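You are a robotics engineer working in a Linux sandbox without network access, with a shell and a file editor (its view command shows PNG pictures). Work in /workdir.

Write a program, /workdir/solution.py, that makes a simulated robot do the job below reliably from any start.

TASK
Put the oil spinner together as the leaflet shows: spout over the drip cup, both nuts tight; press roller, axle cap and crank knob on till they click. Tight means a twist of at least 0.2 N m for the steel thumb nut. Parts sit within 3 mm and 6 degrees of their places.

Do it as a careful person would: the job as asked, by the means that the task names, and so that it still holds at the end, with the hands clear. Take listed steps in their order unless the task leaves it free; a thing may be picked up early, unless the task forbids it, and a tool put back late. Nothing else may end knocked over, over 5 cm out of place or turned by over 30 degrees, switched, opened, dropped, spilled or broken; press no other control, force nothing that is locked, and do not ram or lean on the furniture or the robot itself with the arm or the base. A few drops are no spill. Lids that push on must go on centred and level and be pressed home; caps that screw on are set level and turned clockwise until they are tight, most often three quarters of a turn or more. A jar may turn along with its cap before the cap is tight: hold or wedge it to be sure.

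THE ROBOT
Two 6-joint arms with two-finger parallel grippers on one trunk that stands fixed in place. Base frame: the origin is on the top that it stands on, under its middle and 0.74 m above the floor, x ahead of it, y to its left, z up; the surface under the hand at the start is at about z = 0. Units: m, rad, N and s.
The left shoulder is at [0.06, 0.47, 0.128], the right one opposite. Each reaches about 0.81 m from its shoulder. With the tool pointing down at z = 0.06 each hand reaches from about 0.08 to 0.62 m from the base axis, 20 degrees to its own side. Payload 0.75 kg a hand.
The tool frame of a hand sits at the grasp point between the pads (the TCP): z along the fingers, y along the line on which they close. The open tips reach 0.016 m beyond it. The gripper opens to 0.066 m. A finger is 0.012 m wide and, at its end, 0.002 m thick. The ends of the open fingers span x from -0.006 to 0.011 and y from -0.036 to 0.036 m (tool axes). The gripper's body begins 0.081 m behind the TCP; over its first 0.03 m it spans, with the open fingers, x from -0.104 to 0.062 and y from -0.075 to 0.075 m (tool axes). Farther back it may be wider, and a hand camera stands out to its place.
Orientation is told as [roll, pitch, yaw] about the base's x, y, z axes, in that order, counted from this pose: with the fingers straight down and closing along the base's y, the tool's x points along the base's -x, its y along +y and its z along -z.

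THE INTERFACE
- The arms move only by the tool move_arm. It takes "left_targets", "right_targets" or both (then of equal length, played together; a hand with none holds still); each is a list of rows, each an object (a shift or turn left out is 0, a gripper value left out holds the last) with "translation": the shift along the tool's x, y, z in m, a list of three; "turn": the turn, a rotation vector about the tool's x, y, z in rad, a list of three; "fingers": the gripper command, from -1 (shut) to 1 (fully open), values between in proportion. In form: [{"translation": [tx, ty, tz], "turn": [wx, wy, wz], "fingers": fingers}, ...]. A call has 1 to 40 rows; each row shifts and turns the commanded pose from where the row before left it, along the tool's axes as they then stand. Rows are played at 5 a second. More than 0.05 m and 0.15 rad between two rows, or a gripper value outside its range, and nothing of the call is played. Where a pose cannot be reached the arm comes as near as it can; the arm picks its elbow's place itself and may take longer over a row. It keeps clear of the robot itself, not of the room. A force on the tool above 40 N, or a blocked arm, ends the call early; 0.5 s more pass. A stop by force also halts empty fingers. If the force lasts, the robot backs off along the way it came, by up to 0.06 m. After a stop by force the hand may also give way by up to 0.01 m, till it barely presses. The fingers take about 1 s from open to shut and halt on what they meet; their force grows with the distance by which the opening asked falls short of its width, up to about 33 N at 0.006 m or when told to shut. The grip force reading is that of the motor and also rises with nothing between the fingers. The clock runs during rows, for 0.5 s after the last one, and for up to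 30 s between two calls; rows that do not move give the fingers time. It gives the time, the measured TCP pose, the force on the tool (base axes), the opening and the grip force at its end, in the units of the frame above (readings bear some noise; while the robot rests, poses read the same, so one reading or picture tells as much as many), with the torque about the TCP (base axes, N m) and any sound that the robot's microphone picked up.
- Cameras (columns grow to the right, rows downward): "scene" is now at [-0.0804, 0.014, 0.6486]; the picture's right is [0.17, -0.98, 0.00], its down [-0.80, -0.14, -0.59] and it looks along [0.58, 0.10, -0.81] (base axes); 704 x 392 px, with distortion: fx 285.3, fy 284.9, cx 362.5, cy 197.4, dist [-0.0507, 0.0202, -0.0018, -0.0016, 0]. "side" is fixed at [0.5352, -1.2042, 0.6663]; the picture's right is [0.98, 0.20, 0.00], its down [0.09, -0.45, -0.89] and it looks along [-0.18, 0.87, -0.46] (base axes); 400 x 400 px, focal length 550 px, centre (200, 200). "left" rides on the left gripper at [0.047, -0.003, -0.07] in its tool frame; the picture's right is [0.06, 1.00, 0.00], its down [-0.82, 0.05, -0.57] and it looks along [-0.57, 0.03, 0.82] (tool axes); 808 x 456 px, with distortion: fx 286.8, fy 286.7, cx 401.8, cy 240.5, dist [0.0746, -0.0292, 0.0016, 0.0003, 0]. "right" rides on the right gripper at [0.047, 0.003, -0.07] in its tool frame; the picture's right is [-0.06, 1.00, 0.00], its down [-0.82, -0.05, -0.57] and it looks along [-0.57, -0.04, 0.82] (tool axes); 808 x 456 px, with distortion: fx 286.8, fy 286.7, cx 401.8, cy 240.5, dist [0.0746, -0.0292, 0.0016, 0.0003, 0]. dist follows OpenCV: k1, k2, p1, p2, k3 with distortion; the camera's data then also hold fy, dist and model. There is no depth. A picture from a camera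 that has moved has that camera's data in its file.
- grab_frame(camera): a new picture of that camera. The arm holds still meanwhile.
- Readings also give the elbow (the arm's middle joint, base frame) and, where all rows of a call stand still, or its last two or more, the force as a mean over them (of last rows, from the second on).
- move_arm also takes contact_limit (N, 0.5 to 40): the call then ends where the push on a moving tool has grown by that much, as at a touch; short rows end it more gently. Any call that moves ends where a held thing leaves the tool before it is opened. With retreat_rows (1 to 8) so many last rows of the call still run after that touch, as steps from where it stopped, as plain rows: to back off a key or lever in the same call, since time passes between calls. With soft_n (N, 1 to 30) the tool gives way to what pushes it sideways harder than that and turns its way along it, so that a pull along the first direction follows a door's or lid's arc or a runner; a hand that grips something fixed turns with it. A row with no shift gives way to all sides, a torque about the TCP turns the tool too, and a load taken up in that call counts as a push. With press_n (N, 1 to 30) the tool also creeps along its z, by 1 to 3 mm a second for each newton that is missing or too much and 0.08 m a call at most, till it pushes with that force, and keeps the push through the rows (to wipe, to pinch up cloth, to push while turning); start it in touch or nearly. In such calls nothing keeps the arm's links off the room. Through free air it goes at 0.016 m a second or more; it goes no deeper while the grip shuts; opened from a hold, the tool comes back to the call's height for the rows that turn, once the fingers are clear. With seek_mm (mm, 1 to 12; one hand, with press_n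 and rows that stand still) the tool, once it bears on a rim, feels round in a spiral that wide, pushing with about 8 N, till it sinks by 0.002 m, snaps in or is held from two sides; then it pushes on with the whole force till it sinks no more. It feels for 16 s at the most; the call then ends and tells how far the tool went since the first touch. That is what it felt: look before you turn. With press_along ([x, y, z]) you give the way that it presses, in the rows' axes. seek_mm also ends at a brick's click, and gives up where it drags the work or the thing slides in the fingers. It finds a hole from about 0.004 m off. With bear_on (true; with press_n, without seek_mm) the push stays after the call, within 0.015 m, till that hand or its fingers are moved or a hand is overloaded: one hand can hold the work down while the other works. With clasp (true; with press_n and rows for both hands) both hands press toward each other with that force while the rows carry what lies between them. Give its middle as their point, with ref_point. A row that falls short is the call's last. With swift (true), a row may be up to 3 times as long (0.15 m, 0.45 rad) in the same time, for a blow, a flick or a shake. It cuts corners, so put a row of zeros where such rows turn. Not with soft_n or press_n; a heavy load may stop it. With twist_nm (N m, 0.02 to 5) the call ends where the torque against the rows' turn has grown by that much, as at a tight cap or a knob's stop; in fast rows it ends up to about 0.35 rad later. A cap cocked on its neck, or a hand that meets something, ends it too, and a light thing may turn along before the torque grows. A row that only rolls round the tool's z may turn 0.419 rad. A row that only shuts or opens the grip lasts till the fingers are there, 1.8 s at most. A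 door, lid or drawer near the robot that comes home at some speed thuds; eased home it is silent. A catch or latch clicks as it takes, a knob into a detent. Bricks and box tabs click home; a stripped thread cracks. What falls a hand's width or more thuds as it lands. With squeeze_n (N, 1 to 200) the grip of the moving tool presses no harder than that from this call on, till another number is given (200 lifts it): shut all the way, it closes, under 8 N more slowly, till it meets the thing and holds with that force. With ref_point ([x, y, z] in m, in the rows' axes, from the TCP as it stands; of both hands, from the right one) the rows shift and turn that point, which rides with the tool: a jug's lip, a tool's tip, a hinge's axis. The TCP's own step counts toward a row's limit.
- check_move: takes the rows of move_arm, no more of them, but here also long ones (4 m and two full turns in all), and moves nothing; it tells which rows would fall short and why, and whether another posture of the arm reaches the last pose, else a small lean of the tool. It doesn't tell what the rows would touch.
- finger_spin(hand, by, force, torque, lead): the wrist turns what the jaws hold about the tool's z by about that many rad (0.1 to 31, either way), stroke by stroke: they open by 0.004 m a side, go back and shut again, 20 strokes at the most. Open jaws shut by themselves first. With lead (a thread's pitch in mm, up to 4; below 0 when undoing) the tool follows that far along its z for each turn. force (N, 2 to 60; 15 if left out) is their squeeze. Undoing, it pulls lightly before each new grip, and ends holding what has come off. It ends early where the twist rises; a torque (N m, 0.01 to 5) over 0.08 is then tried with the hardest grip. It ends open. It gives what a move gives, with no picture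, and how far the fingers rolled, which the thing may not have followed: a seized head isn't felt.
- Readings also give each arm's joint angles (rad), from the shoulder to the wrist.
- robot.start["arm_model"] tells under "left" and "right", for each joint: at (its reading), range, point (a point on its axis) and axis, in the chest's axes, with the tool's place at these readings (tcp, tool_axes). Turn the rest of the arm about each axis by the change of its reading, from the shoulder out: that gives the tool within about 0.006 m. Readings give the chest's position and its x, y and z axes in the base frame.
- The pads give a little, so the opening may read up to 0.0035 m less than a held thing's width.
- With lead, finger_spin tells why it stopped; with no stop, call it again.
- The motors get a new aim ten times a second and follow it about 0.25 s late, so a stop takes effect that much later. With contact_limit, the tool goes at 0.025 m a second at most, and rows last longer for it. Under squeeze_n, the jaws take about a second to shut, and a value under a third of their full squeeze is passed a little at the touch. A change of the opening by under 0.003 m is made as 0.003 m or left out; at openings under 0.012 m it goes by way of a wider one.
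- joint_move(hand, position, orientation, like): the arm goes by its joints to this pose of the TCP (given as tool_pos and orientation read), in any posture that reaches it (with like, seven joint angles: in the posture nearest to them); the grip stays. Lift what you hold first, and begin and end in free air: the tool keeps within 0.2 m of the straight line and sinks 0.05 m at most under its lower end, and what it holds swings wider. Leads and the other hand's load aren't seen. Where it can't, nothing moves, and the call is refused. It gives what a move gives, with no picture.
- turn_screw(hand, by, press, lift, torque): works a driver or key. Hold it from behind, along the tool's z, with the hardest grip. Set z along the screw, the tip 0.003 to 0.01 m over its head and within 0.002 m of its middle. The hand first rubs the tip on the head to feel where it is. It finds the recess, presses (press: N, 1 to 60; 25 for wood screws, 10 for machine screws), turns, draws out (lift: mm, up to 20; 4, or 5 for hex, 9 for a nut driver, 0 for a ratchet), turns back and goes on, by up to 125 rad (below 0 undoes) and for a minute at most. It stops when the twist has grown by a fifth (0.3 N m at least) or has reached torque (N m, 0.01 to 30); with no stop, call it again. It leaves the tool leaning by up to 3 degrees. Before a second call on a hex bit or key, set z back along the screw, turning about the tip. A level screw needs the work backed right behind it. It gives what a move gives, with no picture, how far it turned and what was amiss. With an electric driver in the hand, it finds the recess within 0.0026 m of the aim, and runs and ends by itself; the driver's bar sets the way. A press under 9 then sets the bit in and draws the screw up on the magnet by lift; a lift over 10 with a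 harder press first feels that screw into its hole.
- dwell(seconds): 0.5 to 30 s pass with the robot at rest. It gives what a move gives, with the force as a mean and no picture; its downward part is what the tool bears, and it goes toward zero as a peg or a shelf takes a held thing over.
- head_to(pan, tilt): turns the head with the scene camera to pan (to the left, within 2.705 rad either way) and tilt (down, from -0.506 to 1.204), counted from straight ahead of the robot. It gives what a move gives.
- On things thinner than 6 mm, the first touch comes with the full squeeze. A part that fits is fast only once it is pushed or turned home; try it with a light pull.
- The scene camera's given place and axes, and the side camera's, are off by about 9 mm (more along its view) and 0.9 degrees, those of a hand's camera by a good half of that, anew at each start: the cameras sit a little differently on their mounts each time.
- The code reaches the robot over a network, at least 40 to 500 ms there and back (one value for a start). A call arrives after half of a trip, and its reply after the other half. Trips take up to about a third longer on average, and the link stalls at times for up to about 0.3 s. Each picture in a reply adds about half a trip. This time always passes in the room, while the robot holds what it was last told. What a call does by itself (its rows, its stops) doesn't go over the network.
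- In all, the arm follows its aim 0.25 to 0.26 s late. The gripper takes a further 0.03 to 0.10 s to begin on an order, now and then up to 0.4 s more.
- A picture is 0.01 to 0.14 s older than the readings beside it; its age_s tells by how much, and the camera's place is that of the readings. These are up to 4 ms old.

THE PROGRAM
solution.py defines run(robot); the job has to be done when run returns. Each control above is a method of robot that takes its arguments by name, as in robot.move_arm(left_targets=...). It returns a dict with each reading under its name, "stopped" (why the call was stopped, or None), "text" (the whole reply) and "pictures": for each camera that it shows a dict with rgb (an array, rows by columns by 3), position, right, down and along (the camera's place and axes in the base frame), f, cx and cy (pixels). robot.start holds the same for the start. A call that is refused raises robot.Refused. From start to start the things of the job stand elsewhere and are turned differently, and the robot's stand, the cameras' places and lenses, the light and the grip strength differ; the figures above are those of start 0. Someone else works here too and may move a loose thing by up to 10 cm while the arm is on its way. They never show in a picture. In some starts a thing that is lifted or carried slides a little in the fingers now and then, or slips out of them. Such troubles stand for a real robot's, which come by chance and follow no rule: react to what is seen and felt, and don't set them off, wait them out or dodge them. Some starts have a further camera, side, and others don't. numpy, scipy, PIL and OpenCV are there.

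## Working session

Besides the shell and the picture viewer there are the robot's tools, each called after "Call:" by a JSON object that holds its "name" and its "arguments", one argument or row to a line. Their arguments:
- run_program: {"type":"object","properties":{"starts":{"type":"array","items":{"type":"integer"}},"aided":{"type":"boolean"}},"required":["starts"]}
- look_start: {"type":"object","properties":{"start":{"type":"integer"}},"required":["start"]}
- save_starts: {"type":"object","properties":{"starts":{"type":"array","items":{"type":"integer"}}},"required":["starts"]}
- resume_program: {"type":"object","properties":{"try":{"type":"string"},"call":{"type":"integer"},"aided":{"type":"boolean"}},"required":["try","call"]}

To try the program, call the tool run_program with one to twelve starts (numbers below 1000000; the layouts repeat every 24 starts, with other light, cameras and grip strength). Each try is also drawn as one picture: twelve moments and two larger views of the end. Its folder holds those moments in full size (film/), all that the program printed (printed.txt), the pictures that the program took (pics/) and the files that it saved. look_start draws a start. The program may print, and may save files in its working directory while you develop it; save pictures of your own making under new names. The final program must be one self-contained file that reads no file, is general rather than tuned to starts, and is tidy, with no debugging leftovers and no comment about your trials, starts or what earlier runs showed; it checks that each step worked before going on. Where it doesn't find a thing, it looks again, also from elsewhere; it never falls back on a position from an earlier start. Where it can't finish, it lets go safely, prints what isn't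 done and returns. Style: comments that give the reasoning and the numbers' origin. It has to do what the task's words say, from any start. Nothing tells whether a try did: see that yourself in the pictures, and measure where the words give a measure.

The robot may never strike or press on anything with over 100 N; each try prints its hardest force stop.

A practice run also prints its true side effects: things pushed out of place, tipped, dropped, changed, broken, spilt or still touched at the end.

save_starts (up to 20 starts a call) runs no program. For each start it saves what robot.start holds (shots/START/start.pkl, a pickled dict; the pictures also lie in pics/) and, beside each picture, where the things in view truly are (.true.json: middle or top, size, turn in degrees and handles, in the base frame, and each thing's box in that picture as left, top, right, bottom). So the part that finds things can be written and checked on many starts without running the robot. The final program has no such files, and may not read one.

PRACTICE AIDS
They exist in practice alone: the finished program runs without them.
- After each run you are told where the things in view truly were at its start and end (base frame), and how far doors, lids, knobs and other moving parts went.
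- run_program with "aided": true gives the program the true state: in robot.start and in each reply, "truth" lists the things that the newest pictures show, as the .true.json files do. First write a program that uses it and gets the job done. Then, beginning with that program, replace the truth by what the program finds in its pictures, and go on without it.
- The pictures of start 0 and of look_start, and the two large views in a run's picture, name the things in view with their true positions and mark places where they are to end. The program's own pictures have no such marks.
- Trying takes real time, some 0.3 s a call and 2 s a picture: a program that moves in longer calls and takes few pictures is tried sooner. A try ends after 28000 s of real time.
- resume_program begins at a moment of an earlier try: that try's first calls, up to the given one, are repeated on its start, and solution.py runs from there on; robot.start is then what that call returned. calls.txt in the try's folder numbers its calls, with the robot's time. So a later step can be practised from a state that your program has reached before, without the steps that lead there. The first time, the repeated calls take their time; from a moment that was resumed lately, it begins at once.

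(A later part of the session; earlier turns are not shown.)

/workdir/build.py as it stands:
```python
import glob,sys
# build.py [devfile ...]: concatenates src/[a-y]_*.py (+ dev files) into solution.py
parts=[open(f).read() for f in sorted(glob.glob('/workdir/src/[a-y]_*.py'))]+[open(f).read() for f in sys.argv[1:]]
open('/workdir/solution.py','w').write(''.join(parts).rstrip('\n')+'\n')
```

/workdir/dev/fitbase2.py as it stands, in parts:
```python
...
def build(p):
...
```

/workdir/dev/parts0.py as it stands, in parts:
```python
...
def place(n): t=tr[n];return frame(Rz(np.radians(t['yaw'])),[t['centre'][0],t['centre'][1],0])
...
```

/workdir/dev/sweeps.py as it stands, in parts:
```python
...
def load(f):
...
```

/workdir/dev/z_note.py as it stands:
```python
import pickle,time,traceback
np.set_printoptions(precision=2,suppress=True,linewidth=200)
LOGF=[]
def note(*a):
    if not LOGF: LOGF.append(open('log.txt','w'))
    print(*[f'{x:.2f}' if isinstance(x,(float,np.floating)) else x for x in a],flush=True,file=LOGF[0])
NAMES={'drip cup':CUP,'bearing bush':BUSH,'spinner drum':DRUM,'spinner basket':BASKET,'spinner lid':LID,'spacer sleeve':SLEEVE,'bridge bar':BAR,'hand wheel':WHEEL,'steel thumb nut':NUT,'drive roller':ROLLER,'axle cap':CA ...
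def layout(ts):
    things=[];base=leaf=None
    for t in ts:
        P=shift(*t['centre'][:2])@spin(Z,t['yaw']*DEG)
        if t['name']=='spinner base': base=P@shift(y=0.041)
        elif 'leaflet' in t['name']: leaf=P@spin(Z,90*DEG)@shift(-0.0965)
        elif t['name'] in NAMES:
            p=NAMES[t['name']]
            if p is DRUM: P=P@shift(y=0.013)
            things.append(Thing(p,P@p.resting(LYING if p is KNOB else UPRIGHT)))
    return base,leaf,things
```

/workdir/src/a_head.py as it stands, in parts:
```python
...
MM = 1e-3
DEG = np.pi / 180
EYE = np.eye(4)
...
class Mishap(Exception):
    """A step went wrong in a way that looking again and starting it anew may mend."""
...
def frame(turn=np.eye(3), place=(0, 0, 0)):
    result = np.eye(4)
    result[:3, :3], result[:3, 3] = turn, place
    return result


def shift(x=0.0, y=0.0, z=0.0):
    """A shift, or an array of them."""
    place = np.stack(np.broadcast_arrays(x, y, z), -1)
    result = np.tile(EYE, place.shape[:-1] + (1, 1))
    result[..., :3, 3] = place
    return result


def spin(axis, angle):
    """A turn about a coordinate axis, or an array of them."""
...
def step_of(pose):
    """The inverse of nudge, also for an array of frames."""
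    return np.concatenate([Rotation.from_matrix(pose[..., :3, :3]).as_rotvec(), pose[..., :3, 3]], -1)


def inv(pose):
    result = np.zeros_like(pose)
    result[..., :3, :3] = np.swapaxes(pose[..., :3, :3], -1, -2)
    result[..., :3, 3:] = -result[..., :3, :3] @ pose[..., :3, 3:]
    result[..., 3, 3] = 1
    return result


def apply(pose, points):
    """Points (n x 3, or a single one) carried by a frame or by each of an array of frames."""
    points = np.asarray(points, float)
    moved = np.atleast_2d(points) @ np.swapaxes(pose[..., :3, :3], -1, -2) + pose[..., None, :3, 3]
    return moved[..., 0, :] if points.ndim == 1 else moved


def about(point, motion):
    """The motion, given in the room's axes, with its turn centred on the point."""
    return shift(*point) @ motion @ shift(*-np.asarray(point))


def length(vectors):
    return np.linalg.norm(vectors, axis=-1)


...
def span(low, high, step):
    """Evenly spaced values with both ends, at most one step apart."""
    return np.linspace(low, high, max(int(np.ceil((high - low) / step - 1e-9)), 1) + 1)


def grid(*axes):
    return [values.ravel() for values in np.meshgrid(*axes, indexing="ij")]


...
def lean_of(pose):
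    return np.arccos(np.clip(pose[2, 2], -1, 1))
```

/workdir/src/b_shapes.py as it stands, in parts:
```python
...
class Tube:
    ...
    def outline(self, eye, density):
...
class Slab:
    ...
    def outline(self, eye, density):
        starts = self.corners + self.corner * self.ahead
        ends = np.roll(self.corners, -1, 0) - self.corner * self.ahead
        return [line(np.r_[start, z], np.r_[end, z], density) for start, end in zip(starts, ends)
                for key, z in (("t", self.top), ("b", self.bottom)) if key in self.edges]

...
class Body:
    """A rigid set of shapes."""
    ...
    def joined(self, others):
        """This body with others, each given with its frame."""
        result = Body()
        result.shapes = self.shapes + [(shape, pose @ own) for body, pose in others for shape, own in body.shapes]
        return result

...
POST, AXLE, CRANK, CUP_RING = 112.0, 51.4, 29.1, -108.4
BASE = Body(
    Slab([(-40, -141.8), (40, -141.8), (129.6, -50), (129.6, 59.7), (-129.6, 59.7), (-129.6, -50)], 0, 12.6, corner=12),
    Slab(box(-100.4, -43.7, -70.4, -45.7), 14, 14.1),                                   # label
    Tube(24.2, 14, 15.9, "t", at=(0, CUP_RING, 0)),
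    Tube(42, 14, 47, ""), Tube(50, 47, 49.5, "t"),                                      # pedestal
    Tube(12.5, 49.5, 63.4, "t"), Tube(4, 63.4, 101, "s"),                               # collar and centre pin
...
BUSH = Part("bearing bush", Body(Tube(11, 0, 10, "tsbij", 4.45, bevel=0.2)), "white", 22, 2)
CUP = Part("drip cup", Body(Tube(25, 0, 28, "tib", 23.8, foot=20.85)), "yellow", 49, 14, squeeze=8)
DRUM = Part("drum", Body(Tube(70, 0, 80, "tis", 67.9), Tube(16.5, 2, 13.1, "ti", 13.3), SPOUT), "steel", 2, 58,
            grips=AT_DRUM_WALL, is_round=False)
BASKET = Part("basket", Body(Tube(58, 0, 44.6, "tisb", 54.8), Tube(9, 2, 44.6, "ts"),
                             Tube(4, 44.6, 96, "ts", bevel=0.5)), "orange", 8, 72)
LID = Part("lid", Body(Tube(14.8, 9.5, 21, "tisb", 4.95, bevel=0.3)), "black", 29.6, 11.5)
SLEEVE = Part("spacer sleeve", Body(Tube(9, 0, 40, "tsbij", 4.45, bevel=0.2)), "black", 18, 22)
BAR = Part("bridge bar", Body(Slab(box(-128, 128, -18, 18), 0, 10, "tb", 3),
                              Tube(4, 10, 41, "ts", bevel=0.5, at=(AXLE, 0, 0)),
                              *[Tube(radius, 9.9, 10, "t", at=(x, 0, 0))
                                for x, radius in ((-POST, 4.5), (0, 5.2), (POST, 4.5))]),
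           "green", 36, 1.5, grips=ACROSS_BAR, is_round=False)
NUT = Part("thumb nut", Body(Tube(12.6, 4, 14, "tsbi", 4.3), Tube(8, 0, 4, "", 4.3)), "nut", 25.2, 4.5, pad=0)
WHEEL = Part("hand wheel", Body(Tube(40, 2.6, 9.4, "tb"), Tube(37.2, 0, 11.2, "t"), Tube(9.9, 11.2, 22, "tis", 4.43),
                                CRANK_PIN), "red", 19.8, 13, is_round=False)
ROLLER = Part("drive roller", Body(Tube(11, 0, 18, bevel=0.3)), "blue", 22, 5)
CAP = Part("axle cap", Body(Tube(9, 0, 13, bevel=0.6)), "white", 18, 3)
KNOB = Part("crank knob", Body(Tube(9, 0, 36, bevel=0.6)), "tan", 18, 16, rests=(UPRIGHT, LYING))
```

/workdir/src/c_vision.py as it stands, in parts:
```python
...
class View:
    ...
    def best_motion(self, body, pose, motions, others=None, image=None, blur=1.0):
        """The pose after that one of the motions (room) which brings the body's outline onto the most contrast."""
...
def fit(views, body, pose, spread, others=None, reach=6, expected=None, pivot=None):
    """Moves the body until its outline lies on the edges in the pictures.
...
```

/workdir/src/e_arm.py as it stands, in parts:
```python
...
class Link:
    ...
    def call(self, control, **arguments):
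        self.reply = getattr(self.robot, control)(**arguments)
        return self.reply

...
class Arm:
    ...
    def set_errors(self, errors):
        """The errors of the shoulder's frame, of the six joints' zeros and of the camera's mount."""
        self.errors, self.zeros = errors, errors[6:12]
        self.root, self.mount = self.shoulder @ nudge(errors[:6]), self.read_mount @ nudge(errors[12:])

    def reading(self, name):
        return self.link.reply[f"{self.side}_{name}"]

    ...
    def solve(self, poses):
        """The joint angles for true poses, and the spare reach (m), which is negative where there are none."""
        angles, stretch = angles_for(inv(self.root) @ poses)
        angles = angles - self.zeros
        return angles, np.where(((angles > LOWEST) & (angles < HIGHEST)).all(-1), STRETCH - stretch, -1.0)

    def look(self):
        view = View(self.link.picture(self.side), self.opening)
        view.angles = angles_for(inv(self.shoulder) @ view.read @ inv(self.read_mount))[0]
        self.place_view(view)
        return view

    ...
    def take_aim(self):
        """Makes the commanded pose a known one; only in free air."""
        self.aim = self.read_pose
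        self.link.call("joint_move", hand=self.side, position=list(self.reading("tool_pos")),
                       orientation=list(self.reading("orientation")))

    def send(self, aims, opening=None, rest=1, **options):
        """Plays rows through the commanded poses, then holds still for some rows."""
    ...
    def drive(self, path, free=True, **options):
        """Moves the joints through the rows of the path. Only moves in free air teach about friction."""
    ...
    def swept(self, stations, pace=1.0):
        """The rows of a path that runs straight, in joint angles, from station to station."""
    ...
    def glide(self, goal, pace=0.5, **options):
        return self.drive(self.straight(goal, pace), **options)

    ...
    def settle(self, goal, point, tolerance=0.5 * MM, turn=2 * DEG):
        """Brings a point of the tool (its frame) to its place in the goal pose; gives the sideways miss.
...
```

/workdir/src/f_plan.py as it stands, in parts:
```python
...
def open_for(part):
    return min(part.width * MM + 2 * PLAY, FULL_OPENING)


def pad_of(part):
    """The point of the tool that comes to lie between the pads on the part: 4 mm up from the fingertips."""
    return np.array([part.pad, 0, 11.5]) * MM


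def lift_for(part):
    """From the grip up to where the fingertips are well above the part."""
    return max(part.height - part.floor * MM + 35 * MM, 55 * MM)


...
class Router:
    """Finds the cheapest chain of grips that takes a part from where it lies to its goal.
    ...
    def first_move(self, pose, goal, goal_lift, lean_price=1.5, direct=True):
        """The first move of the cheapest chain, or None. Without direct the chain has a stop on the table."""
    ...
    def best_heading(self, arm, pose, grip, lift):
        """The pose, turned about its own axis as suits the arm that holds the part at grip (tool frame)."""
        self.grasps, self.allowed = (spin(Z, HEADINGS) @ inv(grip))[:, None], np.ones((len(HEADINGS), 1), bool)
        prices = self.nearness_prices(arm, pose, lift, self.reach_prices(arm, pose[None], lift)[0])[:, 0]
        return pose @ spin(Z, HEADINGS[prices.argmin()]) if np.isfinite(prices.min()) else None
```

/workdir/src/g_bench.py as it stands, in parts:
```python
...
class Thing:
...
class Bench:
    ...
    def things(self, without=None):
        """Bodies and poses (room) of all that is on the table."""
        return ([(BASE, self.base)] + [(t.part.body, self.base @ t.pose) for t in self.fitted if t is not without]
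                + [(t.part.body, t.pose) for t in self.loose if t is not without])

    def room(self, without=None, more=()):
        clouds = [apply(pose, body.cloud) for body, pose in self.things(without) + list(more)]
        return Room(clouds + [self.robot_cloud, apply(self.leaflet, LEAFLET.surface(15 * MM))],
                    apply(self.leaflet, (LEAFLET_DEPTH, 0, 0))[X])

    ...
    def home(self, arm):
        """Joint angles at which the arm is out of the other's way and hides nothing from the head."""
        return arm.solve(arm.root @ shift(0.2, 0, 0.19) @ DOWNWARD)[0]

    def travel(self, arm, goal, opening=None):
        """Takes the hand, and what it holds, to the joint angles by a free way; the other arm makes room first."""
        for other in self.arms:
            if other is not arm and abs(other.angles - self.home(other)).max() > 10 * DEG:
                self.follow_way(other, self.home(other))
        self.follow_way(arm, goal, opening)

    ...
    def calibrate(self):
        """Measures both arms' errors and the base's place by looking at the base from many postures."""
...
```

View /workdir/start0/pics/000_scene.png

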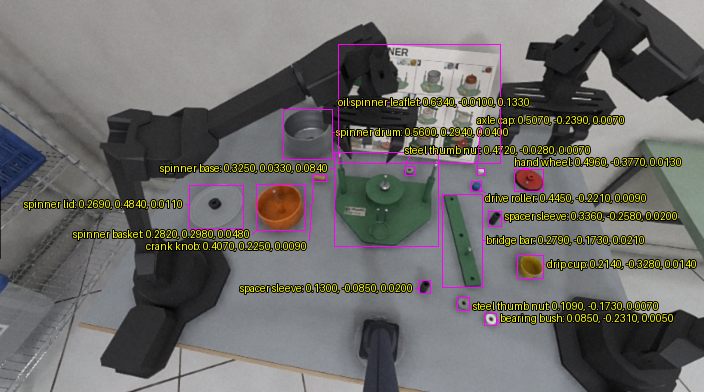

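```bash
cd /workdir && cat > src/h_job.py <<'EOF'
# ---------------------------------------------------------------- the job

@dataclass(eq=False)
class Step:
    """One part's place. Heights are those of its foot, in mm, in the host's frame (the base's if there is none)."""

    part: Part
    x: float
    y: float
    seat: float          # where it ends
    mouth: float         # where it first needs to be centred
    clear: float         # where it is well above what it goes onto
    host: Part = None
    play: float = 0.45   # mm
    ending: str = "rest"


STEPS = [
    Step(BUSH, 0, 0, 63.4, 101, 121),
    Step(CUP, 0, CUP_RING, 13, 16, 75, play=1.0),
    Step(DRUM, 0, 0, 49.5, 74, 118, play=0.8),
    Step(BASKET, 0, 0, 73.4, 101, 145),
    Step(LID, 0, 0, 49.1, 96, 115, BASKET, play=0.9),
    Step(SLEEVE, -POST, 0, 107.2, 168, 188),
    Step(SLEEVE, POST, 0, 107.2, 168, 188),
    Step(BAR, 0, 0, 147.2, 169.4, 188),
    Step(NUT, -POST, 0, 157.2, 168, 188, ending="screw"),
    Step(NUT, POST, 0, 157.2, 168, 188, ending="screw"),
    Step(WHEEL, AXLE, 0, 10, 41, 58, BAR),
    Step(ROLLER, 0, 0, 10.8, 22.2, 43, BAR, ending="click"),
    Step(CAP, AXLE, 0, 33, 41, 59, BAR, ending="click"),
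    Step(KNOB, CRANK, 0, 11.8, 25, 45, WHEEL, ending="click")]

HOVER = 3.5 * MM    # over a pin while the part is centred; heights are known to about 1.5 mm


class Job(Bench):
    def host_of(self, step):
        return next((thing for thing in self.fitted if thing.part is step.host), None)

    def seat_of(self, step):
        """The part's frame when fitted, in the base's frame."""
        host = self.host_of(step)
        return (host.pose if host else EYE) @ shift(step.x * MM, step.y * MM, step.seat * MM)

    def assembly(self, without=None):
        return BASE.joined([(thing.part.body, thing.pose) for thing in self.fitted if thing is not without])

    def load_of(self, arm, view):
        return Body().joined([(arm.held.part.body, view.tool @ arm.held.pose)] if arm.held else [])

    # ------------------------------------------------------------ measuring

    def measure_loose(self, thing, view):
        part = thing.part
        others = Body().joined(self.things(without=thing))
        turns = [0] if part.is_round and lean_of(thing.pose) < 0.1 else span(-6, 6, 3) * DEG
        x, y, yaw = grid(span(-9, 9, 1) * MM, span(-9, 9, 1) * MM, turns)
        centre = apply(thing.pose, (0, 0, part.height / 2))
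        pose = view.best_motion(part.body, thing.pose, about(centre, shift(x, y) @ spin(Z, yaw)), others)
        found = fit([view], part.body, pose, (0.2, 0.2, 5 if len(turns) > 1 else 0.01, 5, 5, 1), others, reach=4)
        note("loose", part.name, found.support, found.count, step_of(inv(thing.pose) @ found.pose) / np.repeat([DEG, MM], 3))
        show(view, [(part.body, found.pose)])
        if found.support < 0.5:
            raise Mishap(f"the {part.name} is not where it was")
        thing.pose = found.pose

    def measure_grip(self, arm, view):
        held = arm.held
        pad = view.tool @ shift(*pad_of(held.part))
        found = fit([view], held.part.body, view.tool @ held.pose, (0.7, 2, 1.5, 2, 0.7, 1.5), reach=9, pivot=pad)
        note("grip", held.part.name, found.support, found.count,
             step_of(inv(pad) @ found.pose @ inv(view.tool @ held.pose) @ pad) / np.repeat([DEG, MM], 3))
        if found.support < 0.4:
            raise Mishap(f"the {held.part.name} is not in the fingers as it was")
        held.pose = inv(view.tool) @ found.pose

    def measure_base(self, arm, view, expected):
        found = fit([view], self.assembly(), expected, (0.4, 0.4, 1, 3, 3, 1.5), self.load_of(arm, view), reach=9)
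        note("base", found.support, found.count, step_of(inv(expected) @ found.pose) / np.repeat([DEG, MM], 3))
        if found.support < 0.45:
            raise Mishap("the base is not where it was")
        return found.pose

    # ------------------------------------------------------------ taking and putting down

    def take(self, thing, move):
        arm, part = move.arm, thing.part
        lift = shift(z=lift_for(part))
        self.travel(arm, arm.solve(lift @ thing.pose @ move.grasp)[0], open_for(part))
        self.measure_loose(thing, arm.look())
        arm.glide(thing.pose @ move.grasp)
        note("at grasp", step_of(inv(thing.pose @ move.grasp) @ arm.pose) / np.repeat([DEG, MM], 3))
        arm.settle(thing.pose @ move.grasp, pad_of(part), 1.5 * MM)
        arm.grip(0, squeeze_n=part.squeeze)
        note("gripped", part.name, arm.opening / MM, arm.reading("finger_force"))
        if not -5 * MM < arm.opening - part.width * MM < 2.5 * MM:
            raise Mishap(f"the fingers did not shut on the {part.name}")
        grip = inv(arm.pose) @ thing.pose
        between = apply(grip @ move.grasp, pad_of(part))
        self.loose.remove(thing)
        arm.held, arm.moves = Thing(part, shift(y=-between[Y]) @ grip), 0
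        view = arm.look()
        self.measure_grip(arm, view)
        show(view, [(part.body, view.tool @ arm.held.pose)])
        arm.glide(lift @ arm.pose)

    def let_go(self, arm, rise):
        arm.grip(open_for(arm.held.part))
        arm.held, arm.moves = None, 0
        arm.glide(shift(z=rise) @ arm.pose)

    def set_down(self, arm, pose):
        part = arm.held.part
        lift = lift_for(part)
        if part.is_round and lean_of(pose) < 0.1:
            pose = Router(self.arms, self.room(), part).best_heading(arm, pose, arm.held.pose, lift)
        self.travel(arm, arm.solve(shift(z=lift) @ pose @ inv(arm.held.pose))[0])
        self.measure_grip(arm, arm.look())
        arm.glide(shift(z=4 * MM) @ pose @ inv(arm.held.pose))
        arm.glide(shift(z=-1.5 * MM) @ pose @ inv(arm.held.pose), 0.2, free=False)
        thing = Thing(part, pose)
        self.let_go(arm, lift)
        self.loose.append(thing)
        self.measure_loose(thing, arm.look())
        return thing

    # ------------------------------------------------------------ fitting

    def mount(self, arm, step):
        held, part = arm.held, step.part
        depth, lift = (step.mouth - step.seat) * MM, (step.clear - step.seat) * MM
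        base, seat = self.base, self.seat_of(step)
        if part.is_round:
            seat = inv(base) @ Router(self.arms, self.room(), part).best_heading(arm, base @ seat, held.pose, lift)

        def tool_at(height):
            return base @ seat @ shift(z=height) @ inv(held.pose)

        def height():
            return (inv(base @ seat) @ arm.pose @ held.pose)[Z, 3]

        def measure():
            view = arm.look()
            self.measure_grip(arm, view)
            found = self.measure_base(arm, view, base)
            show(view, [(part.body, view.tool @ held.pose), (self.assembly(), found)])
            note("   off", step_of(inv(found @ seat) @ view.tool @ held.pose) / np.repeat([DEG, MM], 3))
            return found

        self.travel(arm, arm.solve(tool_at(lift))[0])
        base = measure()
        arm.glide(tool_at(depth + HOVER), 0.3)
        base = measure()
        miss = arm.settle(tool_at(depth + HOVER), held.pose[:3, 3], step.play * MM, (2 if part.is_round else 0.3) * DEG)
        note("settled", miss / MM, (height() - depth) / MM)
        base = measure()
        down = -(base @ seat)[:3, Z] @ arm.pose[:3, :3]
        reply = arm.send([], rest=3, press_n=6, seek_mm=3, press_along=down.tolist())
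        note("seek", reply["text"])
        note("height", height() / MM)
        base = measure()
        arm.aim = arm.read_pose
        if step.ending == "screw":
            reply = self.link.call("finger_spin", hand=arm.side, by=31, force=15, torque=0.3, lead=1.25)
            note("spin", reply["text"])
            note("height", height() / MM)
        if step.ending == "click":
            reply = arm.send([], rest=10, press_n=25, press_along=down.tolist())
            note("press", reply["text"])
            note("height", height() / MM)
        self.fitted.append(Thing(part, seat))
        arm.grip(open_for(part))
        arm.held, arm.moves = None, 0
        up = -down * lift
        arm.send([arm.aim @ shift(*up * k / 6) for k in range(1, 7)])
        arm.take_aim()
        view = arm.look()
        base = self.measure_base(arm, view, base)
        show(view, [(self.assembly(), base)])

    def do(self, step):
        part = step.part
        goal = self.base @ self.seat_of(step)
        thing = min((t for t in self.loose if t.part is part), key=lambda t: length(t.pose[:2, 3] - goal[:2, 3]))
        while True:
            move = Router(self.arms, self.room(thing), part).first_move(thing.pose, goal, (step.clear - step.seat) * MM)
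            if move is None:
                raise Mishap(f"no grip takes the {part.name} to its place")
            note("move", part.name, move.arm.side, move.final, np.arctan2(-(thing.pose @ move.grasp)[Z, X], -(thing.pose @ move.grasp)[Z, Z]) / DEG)
            self.take(thing, move)
            if move.final:
                return self.mount(move.arm, step)
            thing = self.set_down(move.arm, move.target)


EOF
cat > dev/z_job.py <<'EOF'
import os,base64
SHOWN=[0];CALLS=[0]
def show(view,items,scale=1.5):
    im=cv2.resize(view.rgb.clip(0,255).astype(np.uint8)[...,::-1],None,fx=scale,fy=scale,interpolation=cv2.INTER_CUBIC)
    for k,(body,pose) in enumerate(items):
        others=Body().joined([it for j,it in enumerate(items) if j!=k])
        for p in view.outline(body,pose,others)[1]:
            u,v=np.round((p+0.5)*scale-0.5).astype(int);im[v,u]=[(0,0,255),(255,255,0),(255,0,255)][k%3]
    cv2.imwrite(f'v{CALLS[0]:04d}_{SHOWN[0]:03d}.jpg',im,[1,93]);note(f'      [v{CALLS[0]:04d}_{SHOWN[0]:03d}]');SHOWN[0]+=1
class Spy:
    def __init__(s,robot): s.r=robot;s.start=robot.start;s.Refused=robot.Refused;s.truth={}
    def __getattr__(s,name):
        f=getattr(s.r,name)
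        def g(**k):
            r=f(**k);CALLS[0]+=1
            s.last=r
            extra=[l for l in r['text'].split('\n') if l and not l.startswith(('time_s','left_','right_','chest','head '))]
            if extra and name!='grab_frame': note('   >>',CALLS[0],name,' | '.join(extra)[:400])
            return r
        return g
PARTS={p.name:p for p in NAMES.values()}
def save(b,k):
    th=lambda t:t and (t.part.name,t.pose,t.merit,t.oriented)
    st=dict(k=k,calls=CALLS[0],base=b.base,leaflet=b.leaflet,loose=[th(t) for t in b.loose],fitted=[th(t) for t in b.fitted],scene_error=b.scene_error,
            start={n:v for n,v in b.link.robot.start.items()},
            arms=[dict(errors=a.errors,aim=a.aim,bias=a.bias,moves=a.moves,held=th(a.held)) for a in b.arms])
    pickle.dump(st,open(f'state{k:02d}.pkl','wb'));note('==== step',k,'call',CALLS[0],'time',b.link.reply['time_s'])
def restore(robot,st):
    now=robot.start;robot.start=st['start'];b=Job(robot)
    b.link.reply=robot.dwell(seconds=0.5);CALLS[0]=st['calls']+1
    th=lambda t:t and Thing(PARTS[t[0]],*t[1:])
    b.base,b.leaflet,b.loose,b.fitted,b.scene_error=st['base'],st['leaflet'],[th(t) for t in st['loose']],[th(t) for t in st['fitted']],st['scene_error']
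    for a,d in zip(b.arms,st['arms']):
        a.set_errors(d['errors']);a.aim,a.bias,a.moves,a.held=d['aim'],d['bias'],d['moves'],th(d['held'])
    return b
def aided_start(robot):
    b=Job(robot);seen={}
    def add(ts):
        for t in ts: seen[(t['name'],tuple(np.round(t['centre'],2)))]=t
    add(robot.start['truth'])
    for arm in b.arms: arm.take_aim()
    for arm in b.arms: arm.drive(arm.swept([arm.angles,b.home(arm)]))
    b.link.call('head_to',pan=0.0,tilt=0.95)
    add(robot.grab_frame(camera='scene').get('truth',[]))
    base,b.leaflet,things=layout(list(seen.values()));b.base=base
    b.calibrate()
    G=b.base@inv(base);note('base err',step_of(inv(base)@b.base)/np.repeat([DEG,MM],3))
    for t in things: t.pose=G@t.pose
    b.loose=things;b.leaflet=G@b.leaflet
    return b
def run(robot):
    robot=Spy(robot)
    if RESUME:
        st=pickle.load(open(RESUME,'rb'));b=restore(robot,st);first=st['k']
    else: b=aided_start(robot);first=0
    try:
        for k in range(first,LAST):
            save(b,k);b.do(STEPS[k])
        save(b,LAST)
    except Exception:
        note(traceback.format_exc());print(traceback.format_exc()[-300:])
EOF
cat > dev/mk.sh <<'EOF'
#!/bin/bash
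# mk.sh LAST [statefile]
cd /workdir; echo "LAST=$1;RESUME='$2'" > /tmp/z_cfg.py; python build.py dev/z_note.py /tmp/z_cfg.py dev/z_job.py && python -c "import solution"
EOF
chmod +x dev/mk.sh; dev/mk.sh 2; head -30 runs/010_start0/calls.txt
```

```text
1 0.9 s joint_move
2 1.7 s joint_move
3 5.1 s move_arm
4 7.7 s move_arm
5 8.8 s head_to
6 8.9 s grab_frame
7 10.3 s move_arm
8 10.4 s grab_frame
9 12.6 s move_arm
10 12.6 s grab_frame
11 14.7 s move_arm
12 14.7 s grab_frame
13 16.9 s move_arm
14 17.0 s grab_frame
15 20.6 s move_arm
16 20.6 s grab_frame
17 26.5 s move_arm
18 26.6 s grab_frame
19 29.8 s move_arm
20 29.9 s grab_frame
21 33.2 s move_arm
22 33.3 s grab_frame
23 39.9 s move_arm
24 39.9 s grab_frame
25 43.4 s move_arm
26 43.5 s grab_frame
27 46.7 s move_arm
28 46.7 s grab_frame
29 49.5 s move_arm
30 49.6 s grab_frame
```

Call:
{"name": "run_program", "arguments": {
  "starts": [0],
  "aided": true
}}

```text
start 0: the program ran to its end; ended at 117 s after 67 calls; force stops 0; side effects: spin bush is still touched; picture: runs/012_start0/film.png
truly, at the start (base frame, m): spinner base middle [0.325, 0.033, 0.084], turned -88.0 degrees; drip cup middle [0.214, -0.328, 0.014], turned -37.0 degrees; bearing bush middle [0.085, -0.231, 0.005], turned 82.0 degrees; spinner drum middle [0.56, 0.294, 0.04], turned 95.0 degrees; spinner basket middle [0.282, 0.298, 0.048], turned -85.0 degrees; spinner lid middle [0.269, 0.484, 0.011], turned 159.0 degrees; spacer sleeve middle [0.13, -0.085, 0.02], turned -131.0 degrees; spacer sleeve middle [0.336, -0.258, 0.02], turned 61.0 degrees; bridge bar middle [0.279, -0.173, 0.021], turned -169.0 degrees; hand wheel middle [0.496, -0.377, 0.013], turned 146.0 degrees; steel thumb nut middle [0.109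, -0.173, 0.007], turned -112.0 degrees; steel thumb nut middle [0.472, -0.028, 0.007], turned -40.0 degrees; drive roller middle [0.445, -0.221, 0.009], turned -32.0 degrees; axle cap middle [0.507, -0.239, 0.007], turned 174.0 degrees; crank knob middle [0.407, 0.225, 0.009], turned 86.0 degrees; oil spinner leaflet middle [0.634, -0.01, 0.133], turned -90.0 degrees
truly, at the end (base frame, m): spinner base middle [0.325, 0.033, 0.084], turned -88.0 degrees; drip cup middle [0.214, -0.328, 0.014], turned -37.0 degrees; bearing bush middle [0.366, 0.035, 0.098], turned 36.0 degrees; spinner drum middle [0.56, 0.294, 0.04], turned 95.0 degrees; spinner basket middle [0.282, 0.298, 0.048], turned -85.0 degrees; spinner lid middle [0.269, 0.484, 0.011], turned 159.0 degrees; spacer sleeve middle [0.13, -0.085, 0.02], turned -131.0 degrees; spacer sleeve middle [0.336, -0.258, 0.02], turned 61.0 degrees; bridge bar middle [0.279, -0.173, 0.021], turned -169.0 degrees; hand wheel middle [0.496, -0.377, 0.013], turned 146.0 degrees; steel thumb nut middle [0.109, -0.173, 0.007], turned -112.0 degrees; steel thumb nut middle [0.472, -0.028, 0.007], turned -40.0 degrees; drive roller middle [0.445, -0.221, 0.009], turned -32.0 degrees; axle cap middle [0.507, -0.239, 0.007], turned 174.0 degrees; crank knob middle [0.407, 0.225, 0.009], turned 86.0 degrees; oil spinner leaflet middle [0.634, -0.01, 0.133], turned -90.0 degrees
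 File "solution.py", line 1305, in measure
    self.measure_grip(arm, view)
    ~~~~~~~~~~~~~~~~~^^^^^^^^^^^
  File "solution.py", line 1235, in measure_grip
    raise Mishap(f"the {held.part.name} is not in the fingers as it was")
<run_path>.Mishap: the bearing bush is not in the fingers as it was
```

```bash
cd /workdir && sed -n '/==== step 0/,$p' runs/012_start0/log.txt; ls runs/012_start0; cat dev/mont.py
```

```text
==== step 0 call 47 time 86.60
move bearing bush right True 22.00
   >> 48 move_arm right joints allow a turn about the tool's z of: [2.793, -3.142]
loose bearing bush 0.84 129 [-0.02 -0.05 -0.   -2.71 -1.19  1.05]
      [v0049_000]
   >> 50 move_arm right joints allow a turn about the tool's z of: [2.618, -2.618]
at grasp [-0.04 -0.13  0.34 -1.27  0.88  1.22]
   >> 51 move_arm right joints allow a turn about the tool's z of: [2.618, -2.618]
   >> 52 move_arm right joints allow a turn about the tool's z of: [2.618, -2.618]
gripped bearing bush 20.90 33.30
grip bearing bush 0.75 118 [-0.04 -1.23  0.07 -0.87 -0.08  0.64]
      [v0053_001]
   >> 54 move_arm right joints allow a turn about the tool's z of: [2.793, -3.142]
   >> 55 move_arm right joints allow a turn about the tool's z of: [2.443, -3.665]
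grip bearing bush 0.65 116 [-0.08  4.89  0.16 -0.36 -0.01  1.08]
base 0.88 307 [ 0.   -0.02  0.13 -0.72 -0.57  0.48]
      [v0056_002]
   off [ 0.42  4.9  -0.14 -2.06  1.12 56.54]
   >> 57 move_arm right joints allow a turn about the tool's z of: [2.269, -3.665]
grip bearing bush 0.63 118 [ 0.05  0.6  -0.1  -0.08 -0.02  0.3 ]
base 0.83 303 [-0.05  0.01 -0.02  0.13 -0.09 -0.09]
      [v0058_003]
   off [-0.13  0.94  0.17 -0.34  3.22 41.43]
   >> 59 move_arm right joints allow a turn about the tool's z of: [2.269, -3.665]
   >> 60 move_arm right joints allow a turn about the tool's z of: [2.269, -3.665]
   >> 61 move_arm right joints allow a turn about the tool's z of: [2.269, -3.665]
   >> 62 move_arm right joints allow a turn about the tool's z of: [2.269, -3.665]
   >> 63 move_arm right joints allow a turn about the tool's z of: [2.269, -3.665]
   >> 64 move_arm right joints allow a turn about the tool's z of: [2.269, -3.665]
settled 0.18 4.68
grip bearing bush 0.63 117 [ 0.04  0.02 -0.08 -0.03 -0.01  0.08]
base 0.87 309 [ 0.    0.   -0.03 -0.09 -0.14  0.06]
      [v0065_004]
   off [ 0.2   0.02  0.36 -0.14  0.14 41.84]
   >> 66 move_arm right joints allow a turn about the tool's z of: [2.269, -3.665] | the right tool went since the first touch: [0.0, -0.0013, -0.0091] | stopped in row 3 (right hand): it sank and bears again, or is held from two sides; the commanded pose is now the measured one
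seek time_s: 116.8
left_tool_pos: [0.2532, 0.4695, 0.3183]
left_orientation: [-0.01, 0.009, 0.0]
left_contact_force: [-0.3, 0.3, 0.6]
left_mean force: [1.3, 0.01, 0.41]
left_wrist_torque: [-0.04, 0.0, 0.0]
left_grip_width: 0.0655
left_finger_force: 0.0
left_joint angles: [-0.007, -0.49, 0.0, 1.731, 0.01, 1.911, -0.003]
left_elbow: [-0.0291, 0.469, 0.421]
right_tool_pos: [0.3636, 0.0341, 0.1143]
right_orientation: [0.04, -0.48, 0.484]
right_contact_force: [2.1, 3.2, 3.3]
right_mean force: [3.51, 7.82, 7.82]
right_wrist_torque: [0.08, 0.07, 0.02]
right_grip_width: 0.0209
right_finger_force: 32.5
right_joint angles: [1.108, 0.572, 0.0, 1.187, -0.288, 0.979, 0.726]
right_elbow: [0.155, -0.28, 0.348]
right joints allow a turn about the tool's z of: [2.269, -3.665]
the right tool went since the first touch: [0.0, -0.0013, -0.0091]
chest position: [0.0001, -0.0, 0.128]
chest axes: [[1.0, 0.0, 0.0], [0.0, 1.0, 0.0], [0.0, 0.0, 1.0]]
head pan, tilt: [0.0, 0.949]
stopped in row 3 (right hand): it sank and bears again, or is held from two sides; the commanded pose is now the measured one
height 27.28
grip bearing bush 0.18 115 [ 0.01  0.8   0.   -0.78 -0.05  0.99]
Traceback (most recent call last):
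  File "solution.py", line 1433, in run
    save(b,k);b.do(STEPS[k])
              ~~~~^^^^^^^^^^
  File "solution.py", line 1353, in do
    return self.mount(move.arm, step)
           ~~~~~~~~~~^^^^^^^^^^^^^^^^
  File "solution.py", line 1322, in mount
    base = measure()
  File "solution.py", line 1305, in measure
    self.measure_grip(arm, view)
    ~~~~~~~~~~~~~~~~~^^^^^^^^^^^
  File "solution.py", line 1235, in measure_grip
    raise Mishap(f"the {held.part.name} is not in the fingers as it was")
<run_path>.Mishap: the bearing bush is not in the fingers as it was

calls.txt
film
film.png
log.txt
pics
printed.txt
solution.py
state00.pkl
v0049_000.jpg
v0053_001.jpg
v0056_002.jpg
v0058_003.jpg
v0065_004.jpg
import sys,cv2,numpy as np
# mont.py out cols scale x0 y0 x1 y1 files...   (hand pictures are turned upright)
a=sys.argv; cols=int(a[2]); s=float(a[3]); x0,y0,x1,y1=map(int,a[4:8])
ims=[]
for f in a[8:]:
    im=cv2.imread(f)[y0:y1,x0:x1]
    if 'left' in f or 'right' in f: im=im[::-1,::-1]
    im=cv2.resize(im,None,fx=s,fy=s,interpolation=cv2.INTER_CUBIC if s>1 else cv2.INTER_AREA)
    cv2.putText(im,f.split('/')[-1][:-4],(3,14),0,0.45,(0,255,255),1); ims.append(im)
while len(ims)%cols: ims.append(ims[0]*0)
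cv2.imwrite(a[1],np.vstack([np.hstack(ims[i:i+cols]) for i in range(0,len(ims),cols)]))
```

```bash
cd /workdir && python dev/mont.py /tmp/m.png 3 1 380 100 860 480 runs/012_start0/v00*.jpg && python dev/mont.py /tmp/m2.png 1 2 250 100 570 320 runs/012_start0/pics/068_right.png; ls runs/012_start0/pics | tail -4
```

```text
081_right.json
081_right.png
083_right.json
083_right.png[ WARN:0@0.015] global loadsave.cpp:275 findDecoder imread_('runs/012_start0/pics/068_right.png'): can't open/read file: check file path/integrity
Traceback (most recent call last):
  File "/workdir/dev/mont.py", line 6, in <module>
    im=cv2.imread(f)[y0:y1,x0:x1]
       ~~~~~~~~~~~~~^^^^^^^^^^^^^
TypeError: 'NoneType' object is not subscriptable
```

View /tmp/m.png

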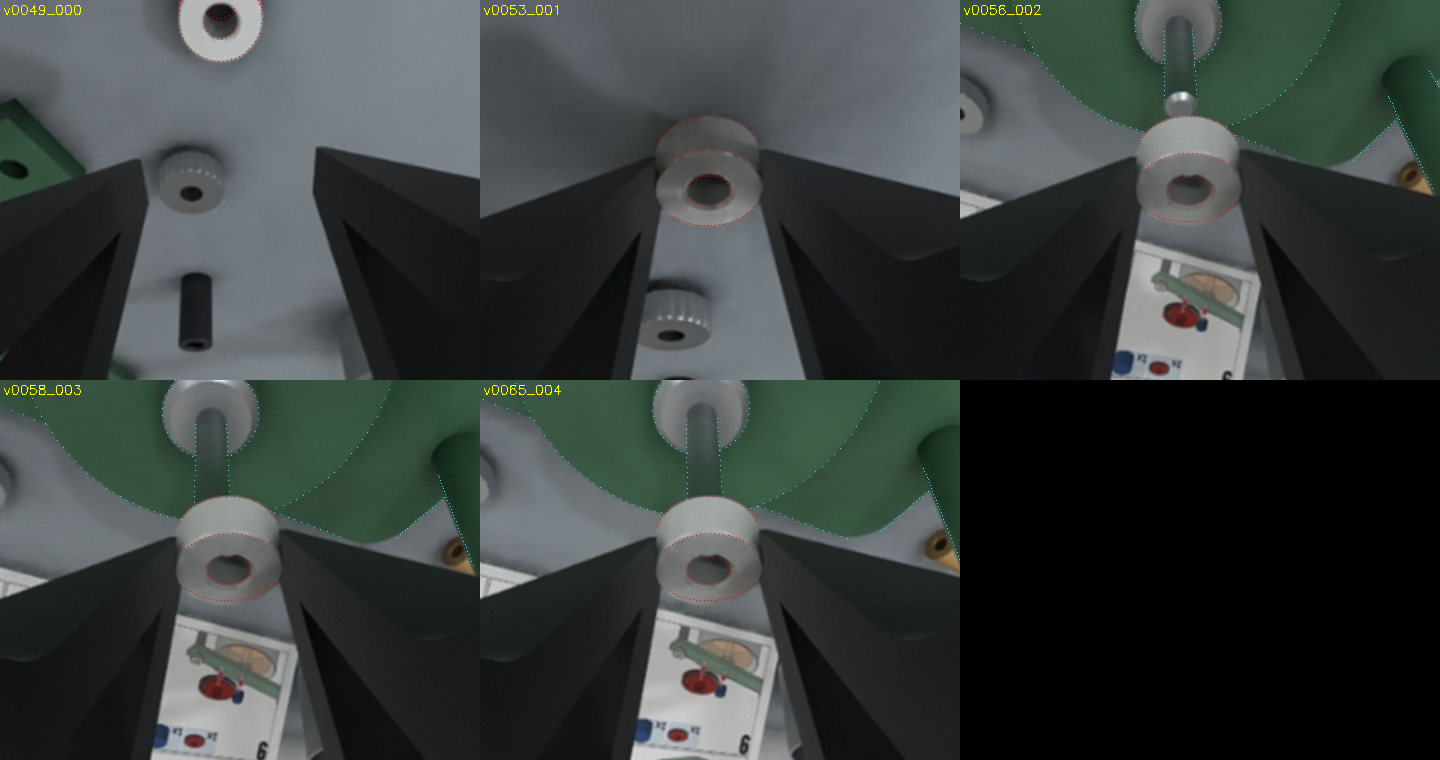

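View /tmp/m2.png

```text
The path /tmp/m2.png does not exist. Please provide a valid path.
```

```bash
cd /workdir && cat > dev/mont.py <<'EOF'
import sys,cv2,numpy as np
# mont.py out cols scale x0 y0 x1 y1 files...
a=sys.argv; cols=int(a[2]); s=float(a[3]); x0,y0,x1,y1=map(int,a[4:8])
ims=[]
for f in a[8:]:
    im=cv2.imread(f)[y0:y1,x0:x1]
    im=cv2.resize(im,None,fx=s,fy=s,interpolation=cv2.INTER_CUBIC if s>1 else cv2.INTER_AREA)
    cv2.putText(im,f.split('/')[-1][:-4],(3,14),0,0.45,(0,255,255),1); ims.append(im)
while len(ims)%cols: ims.append(ims[0]*0)
cv2.imwrite(a[1],np.vstack([np.hstack(ims[i:i+cols]) for i in range(0,len(ims),cols)]))
EOF
ls runs/012_start0/pics | tail -16 | grep png; python dev/mont.py /tmp/m2.png 4 3 340 130 460 270 $(ls runs/012_start0/pics/*.png | tail -5 | sed -n '1p;2p;4p;5p')
```

```text
056_right.png
059_right.png
062_right.png
066_right.png
070_right.png
073_right.png
081_right.png
083_right.png
```

View /tmp/m2.png

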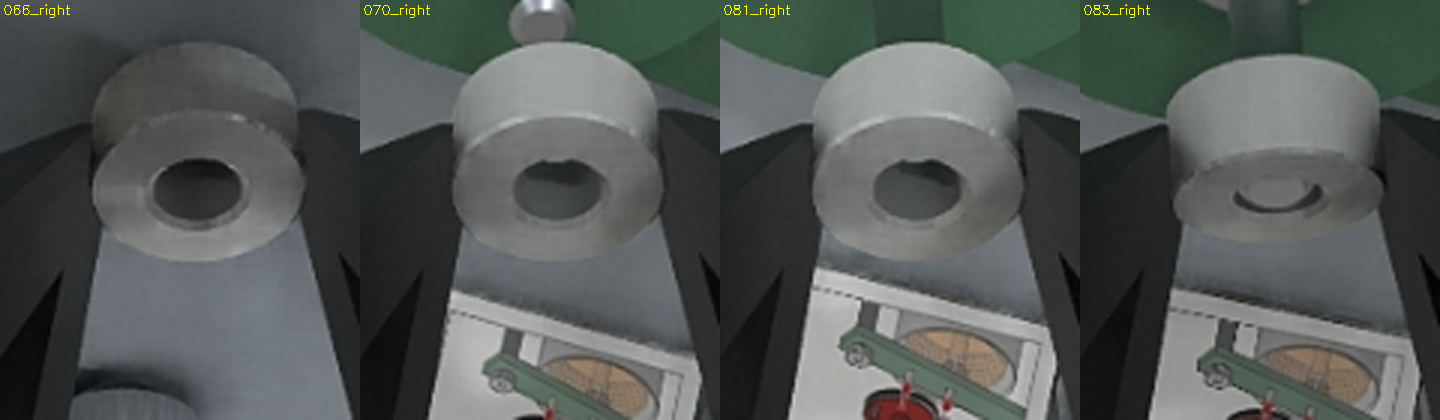

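```bash
cd /workdir && python - <<'EOF'
s=open('src/h_job.py').read()
a=s.index("    def measure_grip");b=s.index("    def measure_base")
s=s[:a]+'''    def measure_grip(self, arm, view):
        held = arm.held
        pad = view.tool @ shift(*pad_of(held.part))
        loose = fit([view], held.part.body, view.tool @ held.pose, (3, 6, 3, 3, 1, 3), reach=9, pivot=pad, expected=view.tool @ held.taken)
        found = fit([view], held.part.body, view.tool @ held.pose, (0.2, 0.3, 0.5, 1.5, 0.7, 0.7), reach=9, pivot=pad, expected=view.tool @ held.taken)
        note("grip", held.part.name, found.support, found.count,
             step_of(inv(pad) @ found.pose @ inv(view.tool @ held.taken) @ pad) / np.repeat([DEG, MM], 3), "loose", loose.support,
             step_of(inv(pad) @ loose.pose @ inv(view.tool @ held.taken) @ pad) / np.repeat([DEG, MM], 3))
        if found.support > 0.4:
            held.pose = inv(view.tool) @ found.pose

'''+s[b:]
s=s.replace('''        view = arm.look()
        self.measure_grip(arm, view)
        show(view, [(part.body, view.tool @ arm.held.pose)])''','''        arm.held.taken = arm.held.pose
        view = arm.look()
        self.measure_grip(arm, view)
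        show(view, [(part.body, view.tool @ arm.held.pose)])''')
a=s.index("        miss = arm.settle(tool_at(depth + HOVER)");b=s.index('        if step.ending == "screw"')
s=s[:a]+'''        miss = arm.settle(tool_at(depth + HOVER), held.pose[:3, 3], 0.7 * MM, (2 if part.is_round else 0.3) * DEG)
        note("settled", miss / MM, (height() - depth) / MM)
        down = -(base @ seat)[:3, Z] @ arm.pose[:3, :3]
        for goal in (max(depth - 8 * MM, 0), 0):
            arm.glide(tool_at(goal), 0.15, free=False)
            note("down", goal / MM, step_of(inv(base @ seat) @ arm.pose @ held.pose) / np.repeat([DEG, MM], 3), arm.reading("contact_force"))
            base = measure()
            if height() > goal + 4 * MM:
                note("BLOCKED")
                break
'''+s[b:]
open('src/h_job.py','w').write(s)
s=open('dev/z_job.py').read()
s=s.replace("if l and not l.startswith(","if l and 'joints allow' not in l and not l.startswith(")
s=s.replace("""            return r
        return g""","""            if name=='grab_frame' and WATCH[0]:
                for t in r.get('truth',[]):
                    if t['name']=='spinner base': s.base=t
                for t in r.get('truth',[]):
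                    if NAMES.get(t['name']) is WATCH[0] and t['centre'][2]>0.04*(WATCH[0] is not CUP) and hasattr(s,'base'):
                        B=shift(*s.base['centre'][:2])@spin(Z,s.base['yaw']*DEG)@shift(y=0.041)
                        note('      truth in base',apply(inv(B),t['centre'])/MM,'tilt',t['tilt'],'yaw',t['yaw']-s.base['yaw'],t['foot_top_z'],'base',s.base['centre'][:2],s.base['yaw'])
            return r
        return g""")
s=s.replace("SHOWN=[0];","WATCH=[None];SHOWN=[0];").replace("save(b,k);b.do","save(b,k);WATCH[0]=STEPS[k].part;b.do")
open('dev/z_job.py','w').write(s)
s=open('src/h_job.py').read()
s=s.replace('note("spin", reply["text"])','pass').replace('note("press", reply["text"])','pass')
open('src/h_job.py','w').write(s)
EOF
dev/mk.sh 7 /workdir/runs/012_start0/state00.pkl
```

```text
(no output)
```

Call:
{"name": "resume_program", "arguments": {
  "try": "012_start0",
  "call": 47,
  "aided": true
}}

```text
start 0: the program ran to its end; ended at 168 s after 50 calls; force stops 0; side effects: spin drum is still touched; picture: runs/013_start0/film.png
truly, at the start (base frame, m): spinner base middle [0.325, 0.033, 0.084], turned -88.0 degrees; drip cup middle [0.214, -0.328, 0.014], turned -37.0 degrees; bearing bush middle [0.085, -0.231, 0.005], turned 82.0 degrees; spinner drum middle [0.56, 0.294, 0.04], turned 95.0 degrees; spinner basket middle [0.282, 0.298, 0.048], turned -85.0 degrees; spinner lid middle [0.269, 0.484, 0.011], turned 159.0 degrees; spacer sleeve middle [0.13, -0.085, 0.02], turned -131.0 degrees; spacer sleeve middle [0.336, -0.258, 0.02], turned 61.0 degrees; bridge bar middle [0.279, -0.173, 0.021], turned -169.0 degrees; hand wheel middle [0.496, -0.377, 0.013], turned 146.0 degrees; steel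 thumb nut middle [0.109, -0.173, 0.007], turned -112.0 degrees; steel thumb nut middle [0.472, -0.028, 0.007], turned -40.0 degrees; drive roller middle [0.445, -0.221, 0.009], turned -32.0 degrees; axle cap middle [0.507, -0.239, 0.007], turned 174.0 degrees; crank knob middle [0.407, 0.225, 0.009], turned 86.0 degrees; oil spinner leaflet middle [0.634, -0.01, 0.133], turned -90.0 degrees
truly, at the end (base frame, m): spinner base middle [0.325, 0.033, 0.084], turned -88.0 degrees; drip cup middle [0.258, 0.032, 0.028], turned -88.0 degrees; bearing bush middle [0.366, 0.035, 0.071], turned 33.0 degrees; spinner drum middle [0.354, 0.032, 0.156], turned -82.0 degrees; spinner basket middle [0.282, 0.298, 0.048], turned -85.0 degrees; spinner lid middle [0.269, 0.484, 0.011], turned 159.0 degrees; spacer sleeve middle [0.13, -0.085, 0.02], turned -131.0 degrees; spacer sleeve middle [0.336, -0.258, 0.02], turned 61.0 degrees; bridge bar middle [0.279, -0.173, 0.021], turned -169.0 degrees; hand wheel middle [0.496, -0.377, 0.013], turned 146.0 degrees; steel thumb nut middle [0.109, -0.173, 0.007], turned -112.0 degrees; steel thumb nut middle [0.472, -0.028, 0.007], turned -40.0 degrees; drive roller middle [0.445, -0.221, 0.009], turned -32.0 degrees; axle cap middle [0.507, -0.239, 0.007], turned 174.0 degrees; crank knob middle [0.407, 0.225, 0.009], turned 86.0 degrees; oil spinner leaflet middle [0.634, -0.01, 0.133], turned -90.0 degrees
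  File "solution.py", line 1314, in mount
    base = measure()
  File "solution.py", line 1308, in measure
    found = self.measure_base(arm, view, base)
  File "solution.py", line 1243, in measure_base
    raise Mishap("the base is not where it was")
<run_path>.Mishap: the base is not where it was
```

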